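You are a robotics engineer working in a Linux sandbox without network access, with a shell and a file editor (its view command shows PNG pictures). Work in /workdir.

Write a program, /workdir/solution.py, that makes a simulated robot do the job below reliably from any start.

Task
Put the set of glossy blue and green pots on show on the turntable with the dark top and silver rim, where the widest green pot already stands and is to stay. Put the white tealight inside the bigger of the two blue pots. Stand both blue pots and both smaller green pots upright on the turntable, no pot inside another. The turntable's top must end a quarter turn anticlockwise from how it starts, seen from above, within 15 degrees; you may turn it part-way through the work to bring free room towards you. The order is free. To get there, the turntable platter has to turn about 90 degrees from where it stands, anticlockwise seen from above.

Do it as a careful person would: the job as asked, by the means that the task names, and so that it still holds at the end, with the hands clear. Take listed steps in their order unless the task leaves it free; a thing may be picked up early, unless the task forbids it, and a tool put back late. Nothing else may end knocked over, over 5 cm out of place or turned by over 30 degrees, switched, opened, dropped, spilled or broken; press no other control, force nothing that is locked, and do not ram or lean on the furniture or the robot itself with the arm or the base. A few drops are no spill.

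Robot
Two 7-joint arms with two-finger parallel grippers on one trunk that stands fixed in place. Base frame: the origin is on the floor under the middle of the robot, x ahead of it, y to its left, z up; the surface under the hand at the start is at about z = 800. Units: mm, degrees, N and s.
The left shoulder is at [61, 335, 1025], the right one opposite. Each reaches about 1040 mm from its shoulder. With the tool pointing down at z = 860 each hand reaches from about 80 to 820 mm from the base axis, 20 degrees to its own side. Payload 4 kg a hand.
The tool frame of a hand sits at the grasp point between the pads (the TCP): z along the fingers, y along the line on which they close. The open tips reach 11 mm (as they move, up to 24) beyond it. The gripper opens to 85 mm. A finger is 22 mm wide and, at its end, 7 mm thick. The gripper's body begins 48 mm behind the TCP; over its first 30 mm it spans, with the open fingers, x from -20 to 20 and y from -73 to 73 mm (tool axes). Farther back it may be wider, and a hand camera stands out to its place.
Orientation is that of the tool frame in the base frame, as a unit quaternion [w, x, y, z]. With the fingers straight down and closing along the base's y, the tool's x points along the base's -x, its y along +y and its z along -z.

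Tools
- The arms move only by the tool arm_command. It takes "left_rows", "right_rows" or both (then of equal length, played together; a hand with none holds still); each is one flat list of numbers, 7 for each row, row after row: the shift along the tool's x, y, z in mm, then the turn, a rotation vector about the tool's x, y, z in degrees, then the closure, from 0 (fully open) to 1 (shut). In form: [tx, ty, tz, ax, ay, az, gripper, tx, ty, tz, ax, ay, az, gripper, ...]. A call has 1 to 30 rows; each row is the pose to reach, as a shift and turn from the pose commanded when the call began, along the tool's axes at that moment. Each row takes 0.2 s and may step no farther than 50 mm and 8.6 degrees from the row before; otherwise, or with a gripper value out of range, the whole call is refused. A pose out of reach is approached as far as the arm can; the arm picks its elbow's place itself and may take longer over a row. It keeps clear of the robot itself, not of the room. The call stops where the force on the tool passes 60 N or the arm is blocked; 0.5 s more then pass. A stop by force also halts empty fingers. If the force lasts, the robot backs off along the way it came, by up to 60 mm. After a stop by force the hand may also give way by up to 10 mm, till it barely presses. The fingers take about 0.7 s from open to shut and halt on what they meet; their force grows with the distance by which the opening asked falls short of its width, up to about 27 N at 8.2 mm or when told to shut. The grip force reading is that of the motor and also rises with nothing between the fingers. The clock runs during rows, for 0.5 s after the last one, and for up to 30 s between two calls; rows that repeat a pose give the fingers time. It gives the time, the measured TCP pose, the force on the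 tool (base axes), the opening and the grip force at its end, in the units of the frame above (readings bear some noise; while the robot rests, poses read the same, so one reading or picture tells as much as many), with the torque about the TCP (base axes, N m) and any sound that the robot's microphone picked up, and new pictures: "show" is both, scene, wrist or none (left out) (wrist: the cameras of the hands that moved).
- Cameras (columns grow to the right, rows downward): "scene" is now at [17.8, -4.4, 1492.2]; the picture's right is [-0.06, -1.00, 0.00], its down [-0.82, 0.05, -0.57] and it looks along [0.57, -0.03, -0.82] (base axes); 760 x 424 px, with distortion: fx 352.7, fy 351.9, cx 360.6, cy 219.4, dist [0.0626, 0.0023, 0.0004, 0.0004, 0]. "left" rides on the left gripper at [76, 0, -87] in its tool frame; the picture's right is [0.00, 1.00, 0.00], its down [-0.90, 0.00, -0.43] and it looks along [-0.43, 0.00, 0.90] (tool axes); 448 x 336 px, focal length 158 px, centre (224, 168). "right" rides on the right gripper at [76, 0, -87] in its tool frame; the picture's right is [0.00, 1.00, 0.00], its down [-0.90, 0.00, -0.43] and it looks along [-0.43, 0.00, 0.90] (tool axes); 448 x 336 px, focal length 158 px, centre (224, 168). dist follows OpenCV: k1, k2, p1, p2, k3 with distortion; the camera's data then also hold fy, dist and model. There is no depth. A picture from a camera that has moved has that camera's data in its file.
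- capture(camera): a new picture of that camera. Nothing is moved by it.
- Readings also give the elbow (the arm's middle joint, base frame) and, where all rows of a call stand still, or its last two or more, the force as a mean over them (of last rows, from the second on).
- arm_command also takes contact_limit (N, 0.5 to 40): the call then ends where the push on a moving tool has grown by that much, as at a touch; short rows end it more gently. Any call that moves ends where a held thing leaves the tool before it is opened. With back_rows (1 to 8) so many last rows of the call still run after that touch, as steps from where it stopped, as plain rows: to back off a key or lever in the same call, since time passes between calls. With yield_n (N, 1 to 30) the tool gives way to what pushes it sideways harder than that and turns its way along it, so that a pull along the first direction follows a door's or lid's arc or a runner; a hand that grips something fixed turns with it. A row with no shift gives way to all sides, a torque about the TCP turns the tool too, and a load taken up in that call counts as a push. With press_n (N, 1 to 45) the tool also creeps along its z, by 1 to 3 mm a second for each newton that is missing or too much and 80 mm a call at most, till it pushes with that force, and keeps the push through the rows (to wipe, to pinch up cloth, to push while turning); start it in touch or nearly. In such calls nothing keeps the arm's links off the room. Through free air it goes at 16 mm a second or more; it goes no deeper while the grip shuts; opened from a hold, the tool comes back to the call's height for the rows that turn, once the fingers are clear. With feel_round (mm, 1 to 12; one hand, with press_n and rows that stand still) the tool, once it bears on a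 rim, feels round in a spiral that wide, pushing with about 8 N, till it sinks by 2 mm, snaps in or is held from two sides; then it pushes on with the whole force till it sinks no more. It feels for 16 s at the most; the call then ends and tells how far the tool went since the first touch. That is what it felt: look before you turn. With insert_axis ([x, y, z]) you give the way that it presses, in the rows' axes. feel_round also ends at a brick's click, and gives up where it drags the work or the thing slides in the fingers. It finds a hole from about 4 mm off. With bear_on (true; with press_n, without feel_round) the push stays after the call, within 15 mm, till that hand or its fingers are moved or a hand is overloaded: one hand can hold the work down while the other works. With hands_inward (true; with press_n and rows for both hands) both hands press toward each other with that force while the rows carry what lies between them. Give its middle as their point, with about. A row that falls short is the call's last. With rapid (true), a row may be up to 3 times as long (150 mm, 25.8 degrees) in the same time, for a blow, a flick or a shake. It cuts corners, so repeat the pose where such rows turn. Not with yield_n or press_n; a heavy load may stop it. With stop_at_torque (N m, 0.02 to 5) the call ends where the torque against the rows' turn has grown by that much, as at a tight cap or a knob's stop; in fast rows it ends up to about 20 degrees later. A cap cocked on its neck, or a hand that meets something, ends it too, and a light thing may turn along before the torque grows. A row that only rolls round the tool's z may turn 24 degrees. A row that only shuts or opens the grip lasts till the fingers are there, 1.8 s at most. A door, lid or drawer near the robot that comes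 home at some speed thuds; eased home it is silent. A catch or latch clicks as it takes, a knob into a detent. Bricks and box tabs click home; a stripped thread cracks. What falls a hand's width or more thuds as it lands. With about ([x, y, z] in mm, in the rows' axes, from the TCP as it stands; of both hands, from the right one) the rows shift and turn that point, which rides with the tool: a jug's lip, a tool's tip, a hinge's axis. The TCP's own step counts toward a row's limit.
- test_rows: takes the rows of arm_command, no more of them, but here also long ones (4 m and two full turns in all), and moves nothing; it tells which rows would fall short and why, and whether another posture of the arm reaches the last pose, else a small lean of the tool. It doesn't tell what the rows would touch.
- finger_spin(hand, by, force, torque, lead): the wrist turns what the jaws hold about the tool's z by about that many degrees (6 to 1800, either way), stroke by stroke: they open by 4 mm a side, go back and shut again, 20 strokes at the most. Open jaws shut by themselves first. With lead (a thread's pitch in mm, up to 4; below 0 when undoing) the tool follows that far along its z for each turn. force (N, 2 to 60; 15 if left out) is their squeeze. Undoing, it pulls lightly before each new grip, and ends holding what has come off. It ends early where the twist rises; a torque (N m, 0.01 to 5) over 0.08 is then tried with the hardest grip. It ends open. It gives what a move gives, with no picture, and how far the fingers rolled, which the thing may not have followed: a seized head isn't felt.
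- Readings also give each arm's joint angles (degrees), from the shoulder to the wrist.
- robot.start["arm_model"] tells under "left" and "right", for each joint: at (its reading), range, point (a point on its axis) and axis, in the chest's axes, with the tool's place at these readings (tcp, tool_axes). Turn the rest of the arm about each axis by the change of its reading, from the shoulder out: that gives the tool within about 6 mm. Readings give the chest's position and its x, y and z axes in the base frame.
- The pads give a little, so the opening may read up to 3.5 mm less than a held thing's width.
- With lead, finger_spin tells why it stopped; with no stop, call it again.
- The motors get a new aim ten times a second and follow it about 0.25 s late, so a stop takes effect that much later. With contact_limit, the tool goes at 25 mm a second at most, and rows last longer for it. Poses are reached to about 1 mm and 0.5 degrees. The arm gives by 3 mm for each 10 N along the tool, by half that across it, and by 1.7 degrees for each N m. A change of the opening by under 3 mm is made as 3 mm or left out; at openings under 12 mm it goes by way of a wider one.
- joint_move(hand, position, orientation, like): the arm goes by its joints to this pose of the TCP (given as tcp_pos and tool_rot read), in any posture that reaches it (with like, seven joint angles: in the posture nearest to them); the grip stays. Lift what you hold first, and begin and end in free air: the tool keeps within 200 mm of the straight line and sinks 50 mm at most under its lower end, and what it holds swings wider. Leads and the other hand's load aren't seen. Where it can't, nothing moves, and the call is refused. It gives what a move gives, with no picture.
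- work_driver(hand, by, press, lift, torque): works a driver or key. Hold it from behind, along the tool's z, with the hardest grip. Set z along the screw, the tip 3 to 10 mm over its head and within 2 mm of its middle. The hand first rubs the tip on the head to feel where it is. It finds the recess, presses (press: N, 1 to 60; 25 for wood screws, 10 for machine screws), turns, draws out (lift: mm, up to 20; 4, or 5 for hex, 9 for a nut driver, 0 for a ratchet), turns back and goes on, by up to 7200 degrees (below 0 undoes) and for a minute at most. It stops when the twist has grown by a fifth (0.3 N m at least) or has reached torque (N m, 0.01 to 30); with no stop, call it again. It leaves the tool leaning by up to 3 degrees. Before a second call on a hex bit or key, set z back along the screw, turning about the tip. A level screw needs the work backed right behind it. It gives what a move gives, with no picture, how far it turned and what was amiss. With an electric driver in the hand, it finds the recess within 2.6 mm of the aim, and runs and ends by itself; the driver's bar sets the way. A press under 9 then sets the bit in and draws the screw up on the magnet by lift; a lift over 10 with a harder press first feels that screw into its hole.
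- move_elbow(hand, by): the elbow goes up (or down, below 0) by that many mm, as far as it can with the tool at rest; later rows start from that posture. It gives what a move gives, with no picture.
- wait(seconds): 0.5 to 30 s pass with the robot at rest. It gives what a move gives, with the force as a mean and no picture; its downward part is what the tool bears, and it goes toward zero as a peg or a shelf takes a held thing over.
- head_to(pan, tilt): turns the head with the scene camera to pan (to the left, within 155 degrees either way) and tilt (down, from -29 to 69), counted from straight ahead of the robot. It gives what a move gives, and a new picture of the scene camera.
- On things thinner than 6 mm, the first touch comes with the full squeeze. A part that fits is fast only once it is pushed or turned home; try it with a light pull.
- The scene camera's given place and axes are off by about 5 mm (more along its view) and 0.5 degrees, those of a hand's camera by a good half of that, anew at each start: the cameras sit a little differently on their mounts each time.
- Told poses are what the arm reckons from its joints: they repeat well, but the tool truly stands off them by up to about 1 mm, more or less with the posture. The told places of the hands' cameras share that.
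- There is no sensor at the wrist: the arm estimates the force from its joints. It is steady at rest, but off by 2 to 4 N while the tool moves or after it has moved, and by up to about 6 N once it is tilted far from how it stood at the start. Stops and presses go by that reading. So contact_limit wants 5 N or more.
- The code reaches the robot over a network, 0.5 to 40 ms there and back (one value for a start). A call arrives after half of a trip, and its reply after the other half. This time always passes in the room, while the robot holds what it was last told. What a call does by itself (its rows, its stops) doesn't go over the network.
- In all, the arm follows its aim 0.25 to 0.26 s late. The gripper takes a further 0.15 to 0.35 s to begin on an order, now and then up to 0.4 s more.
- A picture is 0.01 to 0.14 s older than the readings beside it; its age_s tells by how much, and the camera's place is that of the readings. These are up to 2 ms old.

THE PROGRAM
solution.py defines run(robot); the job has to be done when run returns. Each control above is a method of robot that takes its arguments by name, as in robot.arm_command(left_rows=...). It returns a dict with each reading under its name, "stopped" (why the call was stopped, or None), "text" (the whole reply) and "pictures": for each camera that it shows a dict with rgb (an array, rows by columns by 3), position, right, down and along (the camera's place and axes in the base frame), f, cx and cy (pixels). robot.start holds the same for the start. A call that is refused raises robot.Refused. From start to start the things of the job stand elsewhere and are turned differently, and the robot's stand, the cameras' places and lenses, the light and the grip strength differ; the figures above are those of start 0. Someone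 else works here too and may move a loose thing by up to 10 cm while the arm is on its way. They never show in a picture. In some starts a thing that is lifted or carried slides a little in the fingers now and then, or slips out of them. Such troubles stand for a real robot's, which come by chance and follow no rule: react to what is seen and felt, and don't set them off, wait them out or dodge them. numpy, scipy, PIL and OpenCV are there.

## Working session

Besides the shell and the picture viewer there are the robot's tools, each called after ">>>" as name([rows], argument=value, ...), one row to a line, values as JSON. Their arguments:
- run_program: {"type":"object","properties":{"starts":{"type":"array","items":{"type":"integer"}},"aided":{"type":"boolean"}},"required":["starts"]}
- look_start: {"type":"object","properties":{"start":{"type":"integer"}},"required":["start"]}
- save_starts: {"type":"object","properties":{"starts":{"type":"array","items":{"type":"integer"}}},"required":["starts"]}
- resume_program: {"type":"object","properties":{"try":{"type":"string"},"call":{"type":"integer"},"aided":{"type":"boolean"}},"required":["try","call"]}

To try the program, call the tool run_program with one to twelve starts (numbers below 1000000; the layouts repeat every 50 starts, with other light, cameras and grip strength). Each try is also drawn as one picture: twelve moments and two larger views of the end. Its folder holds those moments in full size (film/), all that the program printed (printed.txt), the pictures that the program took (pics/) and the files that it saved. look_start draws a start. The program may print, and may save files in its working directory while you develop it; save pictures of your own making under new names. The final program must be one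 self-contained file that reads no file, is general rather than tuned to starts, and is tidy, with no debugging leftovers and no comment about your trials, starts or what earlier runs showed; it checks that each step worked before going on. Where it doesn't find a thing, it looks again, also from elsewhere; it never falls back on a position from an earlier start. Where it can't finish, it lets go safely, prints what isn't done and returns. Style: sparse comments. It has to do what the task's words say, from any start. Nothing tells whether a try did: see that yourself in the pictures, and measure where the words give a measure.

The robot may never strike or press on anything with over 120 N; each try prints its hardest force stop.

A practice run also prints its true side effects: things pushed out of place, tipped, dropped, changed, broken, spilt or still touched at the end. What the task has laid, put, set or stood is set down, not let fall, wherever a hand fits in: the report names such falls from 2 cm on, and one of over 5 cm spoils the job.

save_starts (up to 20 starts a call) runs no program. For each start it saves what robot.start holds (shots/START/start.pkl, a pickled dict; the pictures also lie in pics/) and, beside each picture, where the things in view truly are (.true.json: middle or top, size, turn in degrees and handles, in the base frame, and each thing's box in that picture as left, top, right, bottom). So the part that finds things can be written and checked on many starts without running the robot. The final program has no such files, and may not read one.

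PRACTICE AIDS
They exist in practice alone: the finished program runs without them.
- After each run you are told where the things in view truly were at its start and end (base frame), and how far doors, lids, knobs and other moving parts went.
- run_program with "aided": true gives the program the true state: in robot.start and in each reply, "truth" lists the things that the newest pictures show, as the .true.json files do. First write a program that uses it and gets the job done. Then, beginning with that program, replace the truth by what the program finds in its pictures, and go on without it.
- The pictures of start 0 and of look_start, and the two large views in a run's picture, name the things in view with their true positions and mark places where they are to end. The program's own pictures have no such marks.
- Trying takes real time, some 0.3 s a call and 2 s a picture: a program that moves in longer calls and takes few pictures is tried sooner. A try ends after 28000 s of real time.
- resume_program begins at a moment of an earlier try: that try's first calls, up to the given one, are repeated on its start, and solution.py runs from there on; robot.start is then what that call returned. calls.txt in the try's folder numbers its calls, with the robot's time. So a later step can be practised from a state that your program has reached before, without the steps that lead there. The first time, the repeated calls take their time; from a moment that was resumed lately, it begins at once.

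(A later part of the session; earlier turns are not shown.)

View /workdir/v/s.png

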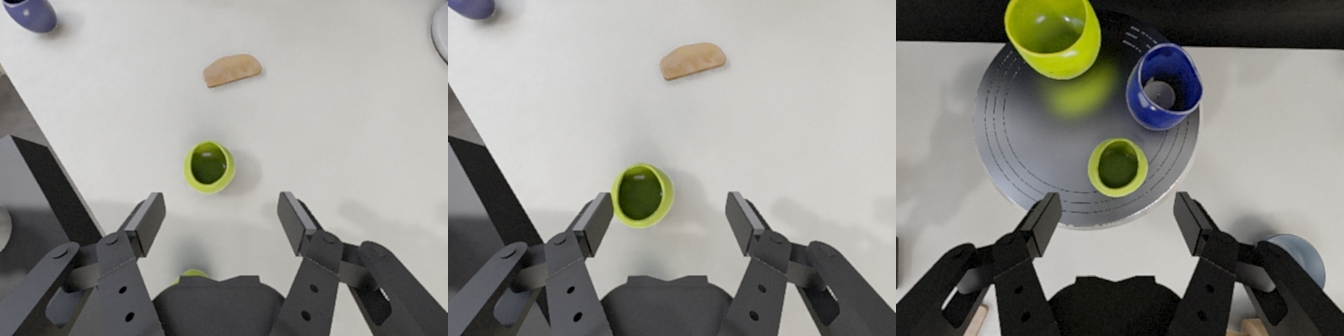

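>>> run_program(starts=[35,36,37,38,39,40,41])

```text
start 35: the program ran to its end; ended at 278 s after 146 calls; force stops 0; side effects: none; picture: runs/026_start35/film.png
truly, at the start (base frame, mm): tealight middle [416.0, -271.0, 808.0], turned 121.0 degrees; large round pot middle [270.0, -274.0, 827.0], turned 143.0 degrees; top of the turntable top [830.0, -50.0, 925.0], turned -90.0 degrees; small round pot middle [264.0, -85.0, 821.0], turned -81.0 degrees; small round pot middle [409.0, 90.0, 821.0], turned -69.0 degrees; turntable platter middle [830.0, -50.0, 919.0], turned to -0.0 degrees (shut 0.0, open 90.0); slant-mouthed pot middle [233.0, 23.0, 818.0], turned -17.0 degrees; rolling pin middle [485.0, -390.0, 828.0], turned -90.0 degrees; wooden rib middle [530.0, 135.0, 803.0], turned -20.0 degrees; cut-out clay disc middle [580.0, -380.0, 809.0], turned -90.0 degrees; cut-out clay disc middle [600.0, -360.0, 809.0], turned -90.0 degrees; scrap dish middle [600.0, -380.0, 818.0], turned -90.0 degrees; cut-out clay disc middle [600.0, -400.0, 809.0], turned -90.0 degrees; cut-out clay disc middle [620.0, -380.0, 809.0], turned -90.0 degrees; drill clutch ring middle [613.0, 358.0, 958.0], turned to 320.4 degrees (shut 0.0, open 320.0)
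truly, at the end (base frame, mm): tealight middle [917.0, -47.0, 938.0], turned 135.0 degrees; large round pot middle [915.0, -47.0, 952.0], turned 167.0 degrees; top of the turntable top [830.0, -50.0, 925.0], turned -3.0 degrees; small round pot middle [869.0, -124.0, 946.0], turned -139.0 degrees; small round pot middle [786.0, -123.0, 946.0], turned -115.0 degrees; turntable platter middle [830.0, -50.0, 919.0], turned to 86.5 degrees (shut 0.0, open 90.0); slant-mouthed pot middle [744.0, -50.0, 943.0], turned -135.0 degrees; water bowl middle [320.0, 630.0, 831.0], turned -90.0 degrees; wheel speed dial middle [470.0, 572.0, 854.0], turned to 0.0 degrees (shut 0.0, open 240.0); wheel direction switch middle [471.0, 738.0, 850.0], slid to -0.0 (shut 0.0, open 12.0); wheel power switch middle [471.0, 775.0, 850.0], slid to -0.0 (shut 0.0, open 12.0); bisque test tile middle [470.0, -670.0, 804.0], turned -90.0 degrees; sponge middle [270.0, 790.0, 816.0]; plain leather-hard cup middle [700.0, 660.0, 997.0], turned -90.0 degrees; liner brush middle [333.0, -810.0, 805.0], turned -89.0 degrees; bisque test tile middle [470.0, -770.0, 804.0], turned -90.0 degrees
truly, parts that move: turntable platter turns from 0 (shut) to 90 (open) degrees: -0 at the start, -0.2 to 87.6 on the way, 86.5 at the end; drill clutch ring turns from 0 (shut) to 320 (open) degrees: 320.4 at the start, 320.4 to 320.4 on the way, 320.4 at the end; wheel speed dial turns from 0 (shut) to 240 (open) degrees: 0 at the start, 0 to 0 on the way, 0 at the end; wheel direction switch slides from 0 (shut) to 12 (open) mm: -0 at the start, -0 to -0 on the way, -0 at the end; wheel power switch slides from 0 (shut) to 12 (open) mm: -0 at the start, -0 to -0 on the way, -0 at the end; drill chuck with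 its bit turns from 0 (shut) to 90 (open) degrees: 0 at the start, 0 to 0 on the way, 0 at the end; drill direction selector slides from -4 (shut) to 4 (open) mm: 4 at the start, 4 to 4 on the way, 4 at the end; drill trigger slides from 0 (shut) to 8 (open) mm: -0 at the start, -0 to -0 on the way, -0 at the end
Done; the platter has turned 89 degrees.

start 36: the program ran to its end; ended at 266 s after 148 calls; force stops 0; side effects: none; picture: runs/026_start36/film.png
truly, at the start (base frame, mm): tealight middle [290.0, -529.0, 808.0], turned -44.0 degrees; large round pot middle [293.0, -360.0, 827.0], turned -104.0 degrees; top of the turntable top [830.0, 0.0, 925.0], turned -90.0 degrees; small round pot middle [420.0, 126.0, 821.0], turned -146.0 degrees; small round pot middle [266.0, 156.0, 821.0], turned -115.0 degrees; turntable platter middle [830.0, 0.0, 919.0], turned to -0.0 degrees (shut 0.0, open 90.0); slant-mouthed pot middle [350.0, 214.0, 818.0], turned 80.0 degrees; wooden rib middle [444.0, 223.0, 803.0], turned -20.0 degrees; drill direction selector middle [568.0, 404.0, 932.0], slid to 4.0 (shut -4.0, open 4.0); rolling pin middle [485.0, -340.0, 828.0], turned -90.0 degrees; drill clutch ring middle [613.0, 408.0, 958.0], turned to 320.4 degrees (shut 0.0, open 320.0); drill trigger middle [587.0, 404.0, 915.0], slid to -0.0 (shut 0.0, open 8.0); cordless drill middle [558.0, 399.0, 893.0], turned 10.0 degrees
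truly, at the end (base frame, mm): large round pot middle [915.0, 7.0, 952.0], turned 32.0 degrees; top of the turntable top [830.0, 0.0, 925.0], turned 0.0 degrees; small round pot middle [870.0, -74.0, 946.0], turned -106.0 degrees; small round pot middle [785.0, -73.0, 946.0], turned 170.0 degrees; turntable platter middle [830.0, 0.0, 919.0], turned to 90.2 degrees (shut 0.0, open 90.0); slant-mouthed pot middle [744.0, -3.0, 943.0], turned 39.0 degrees; bisque test tile middle [470.0, -620.0, 804.0], turned -90.0 degrees; liner brush middle [333.0, -760.0, 805.0], turned -89.0 degrees; water spray bottle trigger middle [429.0, -951.0, 980.0], turned to -0.0 degrees (shut 0.0, open 20.0); mop brush middle [300.0, -760.0, 805.0], turned -92.0 degrees; round brush middle [366.0, -760.0, 805.0], turned -86.0 degrees; stirring stick middle [250.0, -760.0, 802.0], turned -92.0 degrees; drill direction selector middle [568.0, 404.0, 932.0], slid to 4.0 (shut -4.0, open 4.0); bisque test tile middle [470.0, -720.0, 804.0], turned -90.0 degrees; drill clutch ring middle [613.0, 408.0, 958.0], turned to 320.4 degrees (shut 0.0, open 320.0); cordless drill middle [558.0, 399.0, 893.0], turned 10.0 degrees
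truly, parts that move: turntable platter turns from 0 (shut) to 90 (open) degrees: -0 at the start, -0.5 to 90.4 on the way, 90.2 at the end; drill direction selector slides from -4 (shut) to 4 (open) mm: 4 at the start, 4 to 4 on the way, 4 at the end; drill clutch ring turns from 0 (shut) to 320 (open) degrees: 320.4 at the start, 320.4 to 320.4 on the way, 320.4 at the end; drill trigger slides from 0 (shut) to 8 (open) mm: -0 at the start, -0 to -0 on the way, -0 at the end; wheel speed dial turns from 0 (shut) to 240 (open) degrees: 0 at the start, 0 to 0 on the way, 0 at the end; drill chuck with its bit turns from 0 (shut) to 90 (open) degrees: 0 at the start, 0 to 0 on the way, 0 at the end; water spray bottle trigger turns from 0 (shut) to 20 (open) degrees: -0 at the start, -0 to -0 on the way, -0 at the end; wheel direction switch slides from 0 (shut) to 12 (open) mm: -0 at the start, -0 to -0 on the way, -0 at the end
Done; the platter has turned 91 degrees.

start 37: the program ran to its end; ended at 285 s after 148 calls; force stops 0; side effects: none; picture: runs/026_start37/film.png
truly, at the start (base frame, mm): tealight middle [260.0, -201.0, 808.0], turned -81.0 degrees; large round pot middle [396.0, -314.0, 827.0], turned 6.0 degrees; top of the turntable top [830.0, 50.0, 925.0], turned -90.0 degrees; small round pot middle [393.0, 207.0, 821.0], turned -61.0 degrees; small round pot middle [398.0, 361.0, 821.0], turned -136.0 degrees; turntable platter middle [830.0, 50.0, 919.0], turned to -0.0 degrees (shut 0.0, open 90.0); slant-mouthed pot middle [313.0, -88.0, 818.0], turned 51.0 degrees; rolling pin middle [485.0, -290.0, 828.0], turned -90.0 degrees; cut-out clay disc middle [580.0, -280.0, 809.0], turned -90.0 degrees; cut-out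 clay disc middle [600.0, -260.0, 809.0], turned -90.0 degrees; scrap dish middle [600.0, -280.0, 818.0], turned -90.0 degrees; cut-out clay disc middle [620.0, -280.0, 809.0], turned -90.0 degrees; wooden rib middle [530.0, 151.0, 803.0], turned -20.0 degrees
truly, at the end (base frame, mm): tealight middle [916.0, 55.0, 938.0], turned 62.0 degrees; large round pot middle [917.0, 56.0, 952.0], turned 120.0 degrees; top of the turntable top [830.0, 50.0, 925.0], turned 1.0 degrees; small round pot middle [874.0, -24.0, 946.0], turned 12.0 degrees; small round pot middle [789.0, -28.0, 946.0], turned 176.0 degrees; turntable platter middle [830.0, 50.0, 919.0], turned to 91.0 degrees (shut 0.0, open 90.0); slant-mouthed pot middle [745.0, 44.0, 943.0], turned -52.0 degrees; wheel speed dial middle [470.0, 672.0, 854.0], turned to 0.0 degrees (shut 0.0, open 240.0); water spray bottle trigger middle [429.0, -901.0, 980.0], turned to -0.0 degrees (shut 0.0, open 20.0); water bowl middle [320.0, 730.0, 831.0], turned -90.0 degrees; liner brush middle [333.0, -710.0, 805.0], turned -89.0 degrees; mop brush middle [300.0, -710.0, 805.0], turned -92.0 degrees; round brush middle [366.0, -710.0, 805.0], turned -86.0 degrees; stirring stick middle [250.0, -710.0, 802.0], turned -92.0 degrees; drill clutch ring middle [613.0, 458.0, 958.0], turned to 320.4 degrees (shut 0.0, open 320.0); bisque test tile middle [470.0, -670.0, 804.0], turned -90.0 degrees
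truly, parts that move: turntable platter turns from 0 (shut) to 90 (open) degrees: -0 at the start, -0 to 91 on the way, 91 at the end; wheel speed dial turns from 0 (shut) to 240 (open) degrees: 0 at the start, 0 to 0 on the way, 0 at the end; drill clutch ring turns from 0 (shut) to 320 (open) degrees: 320.4 at the start, 320.4 to 320.4 on the way, 320.4 at the end; water spray bottle trigger turns from 0 (shut) to 20 (open) degrees: -0 at the start, -0 to -0 on the way, -0 at the end; drill direction selector slides from -4 (shut) to 4 (open) mm: 4 at the start, 4 to 4 on the way, 4 at the end; drill chuck with its bit turns from 0 (shut) to 90 (open) degrees: 0 at the start, 0 to 0 on the way, 0 at the end; wheel direction switch slides from 0 (shut) to 12 (open) mm: -0 at the start, -0 to -0 on the way, -0 at the end; wheel power switch slides from 0 (shut) to 12 (open) mm: -0 at the start, -0 to -0 on the way, -0 at the end
Done; the platter has turned 93 degrees.

start 38: the program ran to its end; ended at 305 s after 172 calls; force stops 0; side effects: none; picture: runs/026_start38/film.png
truly, at the start (base frame, mm): tealight middle [334.0, -141.0, 808.0], turned 158.0 degrees; large round pot middle [369.0, 21.0, 827.0], turned 95.0 degrees; top of the turntable top [830.0, 50.0, 925.0], turned -90.0 degrees; small round pot middle [248.0, 290.0, 821.0], turned 21.0 degrees; small round pot middle [265.0, 132.0, 821.0], turned -46.0 degrees; turntable platter middle [830.0, 50.0, 919.0], turned to -0.0 degrees (shut 0.0, open 90.0); slant-mouthed pot middle [264.0, -41.0, 818.0], turned 47.0 degrees; rolling pin middle [485.0, -290.0, 828.0], turned -90.0 degrees; wooden rib middle [569.0, 272.0, 803.0], turned -20.0 degrees; cut-out clay disc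 middle [580.0, -280.0, 809.0], turned -90.0 degrees; cut-out clay disc middle [600.0, -260.0, 809.0], turned -90.0 degrees; scrap dish middle [600.0, -280.0, 818.0], turned -90.0 degrees; drill clutch ring middle [613.0, 458.0, 958.0], turned to 320.4 degrees (shut 0.0, open 320.0); cordless drill middle [558.0, 449.0, 893.0], turned 10.0 degrees; cut-out clay disc middle [600.0, -300.0, 809.0], turned -90.0 degrees; cut-out clay disc middle [620.0, -280.0, 809.0], turned -90.0 degrees
truly, at the end (base frame, mm): tealight middle [919.0, 59.0, 938.0], turned 144.0 degrees; large round pot middle [918.0, 60.0, 952.0], turned 126.0 degrees; top of the turntable top [830.0, 50.0, 925.0], turned 0.0 degrees; small round pot middle [873.0, -25.0, 946.0], turned -13.0 degrees; small round pot middle [791.0, -29.0, 946.0], turned 119.0 degrees; turntable platter middle [830.0, 50.0, 919.0], turned to 90.0 degrees (shut 0.0, open 90.0); slant-mouthed pot middle [744.0, 42.0, 943.0], turned -67.0 degrees; wheel speed dial middle [470.0, 672.0, 854.0], turned to 0.0 degrees (shut 0.0, open 240.0); water spray bottle trigger middle [429.0, -901.0, 980.0], turned to -0.0 degrees (shut 0.0, open 20.0); water bowl middle [320.0, 730.0, 831.0], turned -90.0 degrees; liner brush middle [333.0, -710.0, 805.0], turned -89.0 degrees; mop brush middle [300.0, -710.0, 805.0], turned -92.0 degrees; round brush middle [366.0, -710.0, 805.0], turned -86.0 degrees; stirring stick middle [250.0, -710.0, 802.0], turned -92.0 degrees; drill clutch ring middle [613.0, 458.0, 958.0], turned to 320.4 degrees (shut 0.0, open 320.0); bisque test tile middle [470.0, -670.0, 804.0], turned -90.0 degrees
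truly, parts that move: turntable platter turns from 0 (shut) to 90 (open) degrees: -0 at the start, -0.2 to 90.1 on the way, 90 at the end; drill clutch ring turns from 0 (shut) to 320 (open) degrees: 320.4 at the start, 320.4 to 320.4 on the way, 320.4 at the end; wheel speed dial turns from 0 (shut) to 240 (open) degrees: 0 at the start, 0 to 0 on the way, 0 at the end; drill direction selector slides from -4 (shut) to 4 (open) mm: 4 at the start, 4 to 4 on the way, 4 at the end; water spray bottle trigger turns from 0 (shut) to 20 (open) degrees: -0 at the start, -0 to -0 on the way, -0 at the end; drill trigger slides from 0 (shut) to 8 (open) mm: -0 at the start, -0 to -0 on the way, -0 at the end; wheel direction switch slides from 0 (shut) to 12 (open) mm: -0 at the start, -0 to -0 on the way, -0 at the end; drill chuck with its bit turns from 0 (shut) to 90 (open) degrees: 0 at the start, 0 to 0 on the way, 0 at the end
Looking again: stopped in row 3 (right hand): the held thing left the tool; the commanded pose is now the measured one.
Done; the platter has turned 92 degrees.

start 39: the program ran to its end; ended at 330 s after 190 calls; force stops 0; side effects: none; picture: runs/026_start39/film.png
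truly, at the start (base frame, mm): tealight middle [258.0, -74.0, 808.0], turned -151.0 degrees; large round pot middle [391.0, -144.0, 827.0], turned 144.0 degrees; top of the turntable top [830.0, 50.0, 925.0], turned -90.0 degrees; small round pot middle [238.0, 306.0, 821.0], turned 108.0 degrees; small round pot middle [344.0, 437.0, 821.0], turned -92.0 degrees; turntable platter middle [830.0, 50.0, 919.0], turned to -0.0 degrees (shut 0.0, open 90.0); slant-mouthed pot middle [433.0, 39.0, 818.0], turned -120.0 degrees; rolling pin middle [485.0, -290.0, 828.0], turned -90.0 degrees; drill clutch ring middle [613.0, 458.0, 958.0], turned to 320.4 degrees (shut 0.0, open 320.0); cordless drill middle [558.0, 449.0, 893.0], turned 10.0 degrees; wooden rib middle [566.0, 272.0, 803.0], turned -20.0 degrees; cut-out clay disc middle [600.0, -260.0, 809.0], turned -90.0 degrees; cut-out clay disc middle [580.0, -280.0, 809.0], turned -90.0 degrees; scrap dish middle [600.0, -280.0, 818.0], turned -90.0 degrees; cut-out clay disc middle [620.0, -280.0, 809.0], turned -90.0 degrees; cut-out clay disc middle [600.0, -300.0, 809.0], turned -90.0 degrees
truly, at the end (base frame, mm): large round pot middle [917.0, 57.0, 952.0], turned -41.0 degrees; top of the turntable top [830.0, 50.0, 925.0], turned -1.0 degrees; small round pot middle [870.0, -26.0, 946.0], turned 104.0 degrees; small round pot middle [784.0, -26.0, 946.0], turned -146.0 degrees; turntable platter middle [830.0, 50.0, 919.0], turned to 89.1 degrees (shut 0.0, open 90.0); slant-mouthed pot middle [745.0, 48.0, 943.0], turned 21.0 degrees; wheel speed dial middle [470.0, 672.0, 854.0], turned to 0.0 degrees (shut 0.0, open 240.0); water spray bottle trigger middle [429.0, -901.0, 980.0], turned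 to -0.0 degrees (shut 0.0, open 20.0); water bowl middle [320.0, 730.0, 831.0], turned -90.0 degrees; liner brush middle [333.0, -710.0, 805.0], turned -89.0 degrees; mop brush middle [300.0, -710.0, 805.0], turned -92.0 degrees; round brush middle [366.0, -710.0, 805.0], turned -86.0 degrees; stirring stick middle [250.0, -710.0, 802.0], turned -92.0 degrees; drill clutch ring middle [613.0, 458.0, 958.0], turned to 320.4 degrees (shut 0.0, open 320.0); bisque test tile middle [470.0, -670.0, 804.0], turned -90.0 degrees; bisque test tile middle [470.0, -570.0, 804.0], turned -90.0 degrees
truly, parts that move: turntable platter turns from 0 (shut) to 90 (open) degrees: -0 at the start, -0.2 to 89.2 on the way, 89.1 at the end; drill clutch ring turns from 0 (shut) to 320 (open) degrees: 320.4 at the start, 320.4 to 320.4 on the way, 320.4 at the end; wheel speed dial turns from 0 (shut) to 240 (open) degrees: 0 at the start, 0 to 0 on the way, 0 at the end; drill direction selector slides from -4 (shut) to 4 (open) mm: 4 at the start, 4 to 4 on the way, 4 at the end; water spray bottle trigger turns from 0 (shut) to 20 (open) degrees: -0 at the start, -0 to -0 on the way, -0 at the end; drill chuck with its bit turns from 0 (shut) to 90 (open) degrees: 0 at the start, 0 to 0 on the way, 0 at the end; wheel direction switch slides from 0 (shut) to 12 (open) mm: -0 at the start, -0 to -0 on the way, -0 at the end; wheel power switch slides from 0 (shut) to 12 (open) mm: -0 at the start, -0 to -0 on the way, -0 at the end
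Looking again: the small green pot has been moved.
Looking again: the small green pot has been moved.
Looking again: stopped in row 1 (right hand): the held thing left the tool; the commanded pose is now the measured one.
Done; the platter has turned 91 degrees.

start 40: the program ran to its end; ended at 258 s after 146 calls; force stops 0; side effects: none; picture: runs/026_start40/film.png
truly, at the start (base frame, mm): tealight middle [388.0, -438.0, 808.0], turned -133.0 degrees; large round pot middle [327.0, -96.0, 827.0], turned -75.0 degrees; top of the turntable top [830.0, 50.0, 925.0], turned -90.0 degrees; small round pot middle [233.0, 169.0, 821.0], turned 33.0 degrees; small round pot middle [336.0, 235.0, 821.0], turned 179.0 degrees; turntable platter middle [830.0, 50.0, 919.0], turned to -0.0 degrees (shut 0.0, open 90.0); slant-mouthed pot middle [346.0, -327.0, 818.0], turned 178.0 degrees; rolling pin middle [485.0, -290.0, 828.0], turned -90.0 degrees; wooden rib middle [530.0, 158.0, 803.0], turned -20.0 degrees; cut-out clay disc middle [580.0, -280.0, 809.0], turned -90.0 degrees; cut-out clay disc middle [600.0, -260.0, 809.0], turned -90.0 degrees; scrap dish middle [600.0, -280.0, 818.0], turned -90.0 degrees; cut-out clay disc middle [600.0, -300.0, 809.0], turned -90.0 degrees; cut-out clay disc middle [620.0, -280.0, 809.0], turned -90.0 degrees; drill clutch ring middle [613.0, 458.0, 958.0], turned to 320.4 degrees (shut 0.0, open 320.0); cordless drill middle [558.0, 449.0, 893.0], turned 10.0 degrees
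truly, at the end (base frame, mm): large round pot middle [917.0, 56.0, 952.0], turned -76.0 degrees; top of the turntable top [830.0, 50.0, 925.0], turned 0.0 degrees; small round pot middle [873.0, -25.0, 946.0], turned 34.0 degrees; small round pot middle [788.0, -29.0, 946.0], turned 142.0 degrees; turntable platter middle [830.0, 50.0, 919.0], turned to 89.7 degrees (shut 0.0, open 90.0); slant-mouthed pot middle [744.0, 42.0, 943.0], turned -117.0 degrees; wheel speed dial middle [470.0, 672.0, 854.0], turned to 0.0 degrees (shut 0.0, open 240.0); water spray bottle trigger middle [429.0, -901.0, 980.0], turned to -0.0 degrees (shut 0.0, open 20.0); water bowl middle [320.0, 730.0, 831.0], turned -90.0 degrees; liner brush middle [333.0, -710.0, 805.0], turned -89.0 degrees; mop brush middle [300.0, -710.0, 805.0], turned -92.0 degrees; round brush middle [366.0, -710.0, 805.0], turned -86.0 degrees; stirring stick middle [250.0, -710.0, 802.0], turned -92.0 degrees; drill clutch ring middle [613.0, 458.0, 958.0], turned to 320.4 degrees (shut 0.0, open 320.0); bisque test tile middle [470.0, -670.0, 804.0], turned -90.0 degrees; bisque test tile middle [470.0, -570.0, 804.0], turned -90.0 degrees
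truly, parts that move: turntable platter turns from 0 (shut) to 90 (open) degrees: -0 at the start, -0.6 to 89.9 on the way, 89.7 at the end; drill clutch ring turns from 0 (shut) to 320 (open) degrees: 320.4 at the start, 320.4 to 320.4 on the way, 320.4 at the end; wheel speed dial turns from 0 (shut) to 240 (open) degrees: 0 at the start, 0 to 0 on the way, 0 at the end; water spray bottle trigger turns from 0 (shut) to 20 (open) degrees: -0 at the start, -0 to -0 on the way, -0 at the end; drill direction selector slides from -4 (shut) to 4 (open) mm: 4 at the start, 4 to 4 on the way, 4 at the end; drill chuck with its bit turns from 0 (shut) to 90 (open) degrees: 0 at the start, 0 to 0 on the way, 0 at the end; drill trigger slides from 0 (shut) to 8 (open) mm: -0 at the start, -0 to -0 on the way, -0 at the end
Done; the platter has turned 92 degrees.

start 41: the program ran to its end; ended at 267 s after 146 calls; force stops 0; side effects: none; picture: runs/026_start41/film.png
truly, at the start (base frame, mm): tealight middle [363.0, -385.0, 808.0], turned 10.0 degrees; large round pot middle [442.0, -64.0, 827.0], turned -152.0 degrees; top of the turntable top [880.0, 50.0, 925.0], turned -90.0 degrees; small round pot middle [423.0, 219.0, 821.0], turned 75.0 degrees; small round pot middle [288.0, 311.0, 821.0], turned 28.0 degrees; turntable platter middle [880.0, 50.0, 919.0], turned to -0.0 degrees (shut 0.0, open 90.0); slant-mouthed pot middle [330.0, 69.0, 818.0], turned 151.0 degrees; rolling pin middle [535.0, -290.0, 828.0], turned -90.0 degrees; wooden rib middle [580.0, 336.0, 803.0], turned -20.0 degrees; cordless drill middle [608.0, 449.0, 893.0], turned 10.0 degrees; drill clutch ring middle [663.0, 458.0, 958.0], turned to 320.4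 degrees (shut 0.0, open 320.0); cut-out clay disc middle [630.0, -280.0, 809.0], turned -90.0 degrees; cut-out clay disc middle [650.0, -260.0, 809.0], turned -90.0 degrees; scrap dish middle [650.0, -280.0, 818.0], turned -90.0 degrees; drill chuck with its bit middle [700.0, 465.0, 958.0], turned to 0.0 degrees (shut 0.0, open 90.0); cut-out clay disc middle [650.0, -300.0, 809.0], turned -90.0 degrees
truly, at the end (base frame, mm): tealight middle [967.0, 57.0, 938.0], turned 70.0 degrees; large round pot middle [966.0, 56.0, 952.0], turned -110.0 degrees; top of the turntable top [880.0, 50.0, 925.0], turned 0.0 degrees; small round pot middle [925.0, -23.0, 946.0], turned 144.0 degrees; small round pot middle [837.0, -27.0, 946.0], turned -30.0 degrees; turntable platter middle [880.0, 50.0, 919.0], turned to 90.4 degrees (shut 0.0, open 90.0); slant-mouthed pot middle [795.0, 46.0, 943.0], turned 43.0 degrees; water bowl middle [370.0, 730.0, 831.0], turned -90.0 degrees; wheel speed dial middle [520.0, 672.0, 854.0], turned to 0.0 degrees (shut 0.0, open 240.0); water spray bottle trigger middle [479.0, -901.0, 980.0], turned to -0.0 degrees (shut 0.0, open 20.0); stirring stick middle [300.0, -710.0, 802.0], turned -92.0 degrees; mop brush middle [350.0, -710.0, 805.0], turned -92.0 degrees; liner brush middle [383.0, -710.0, 805.0], turned -89.0 degrees; round brush middle [416.0, -710.0, 805.0], turned -86.0 degrees; bisque test tile middle [520.0, -570.0, 804.0], turned -90.0 degrees; bisque test tile middle [520.0, -670.0, 804.0], turned -90.0 degrees
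truly, parts that move: turntable platter turns from 0 (shut) to 90 (open) degrees: -0 at the start, -0.4 to 90.4 on the way, 90.4 at the end; drill clutch ring turns from 0 (shut) to 320 (open) degrees: 320.4 at the start, 320.4 to 320.4 on the way, 320.4 at the end; drill chuck with its bit turns from 0 (shut) to 90 (open) degrees: 0 at the start, 0 to 0 on the way, 0 at the end; wheel speed dial turns from 0 (shut) to 240 (open) degrees: 0 at the start, 0 to 0 on the way, 0 at the end; drill direction selector slides from -4 (shut) to 4 (open) mm: 4 at the start, 4 to 4 on the way, 4 at the end; water spray bottle trigger turns from 0 (shut) to 20 (open) degrees: -0 at the start, -0 to -0 on the way, -0 at the end; drill trigger slides from 0 (shut) to 8 (open) mm: -0 at the start, -0 to -0 on the way, -0 at the end; wheel direction switch slides from 0 (shut) to 12 (open) mm: -0 at the start, -0 to -0 on the way, -0 at the end
Done; the platter has turned 92 degrees.
```

```bash
cd /workdir && cat > endv2.py <<'E'
import sys,glob,json,numpy as np,cv2
tiles=[]
for d in sorted(g for a in sys.argv[1:] for g in glob.glob(f'runs/{a}*')):
    js=sorted(glob.glob(d+'/pics/*_[lr]*.json'))
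    close=[j for j in js if (m:=json.load(open(j)))['position'][0]>690 and m['position'][2]<1150 and m['position'][2]>1040]
    row=[]
    for j,box in [(close[-1],(0,220,114,334)),(close[1],(0,220,114,334)),(js[-1],(10,170,144,304))]:
        c=cv2.imread(j[:-5]+'.png')[box[0]:box[1],box[2]:box[3]]
        c=cv2.resize((255*(c/255.)**0.6).astype(np.uint8),(240,240),interpolation=cv2.INTER_CUBIC)
        cv2.putText(c,d.split('start')[-1]+' #'+j.split('/')[-1][:3],(4,234),0,0.5,(0,0,255),2); row.append(c)
    tiles.append(np.vstack([row[1],row[0],row[2]]))
cv2.imwrite('v/s.png',np.hstack(tiles))
E
python3 endv2.py 026
```

```text
(no output)
```

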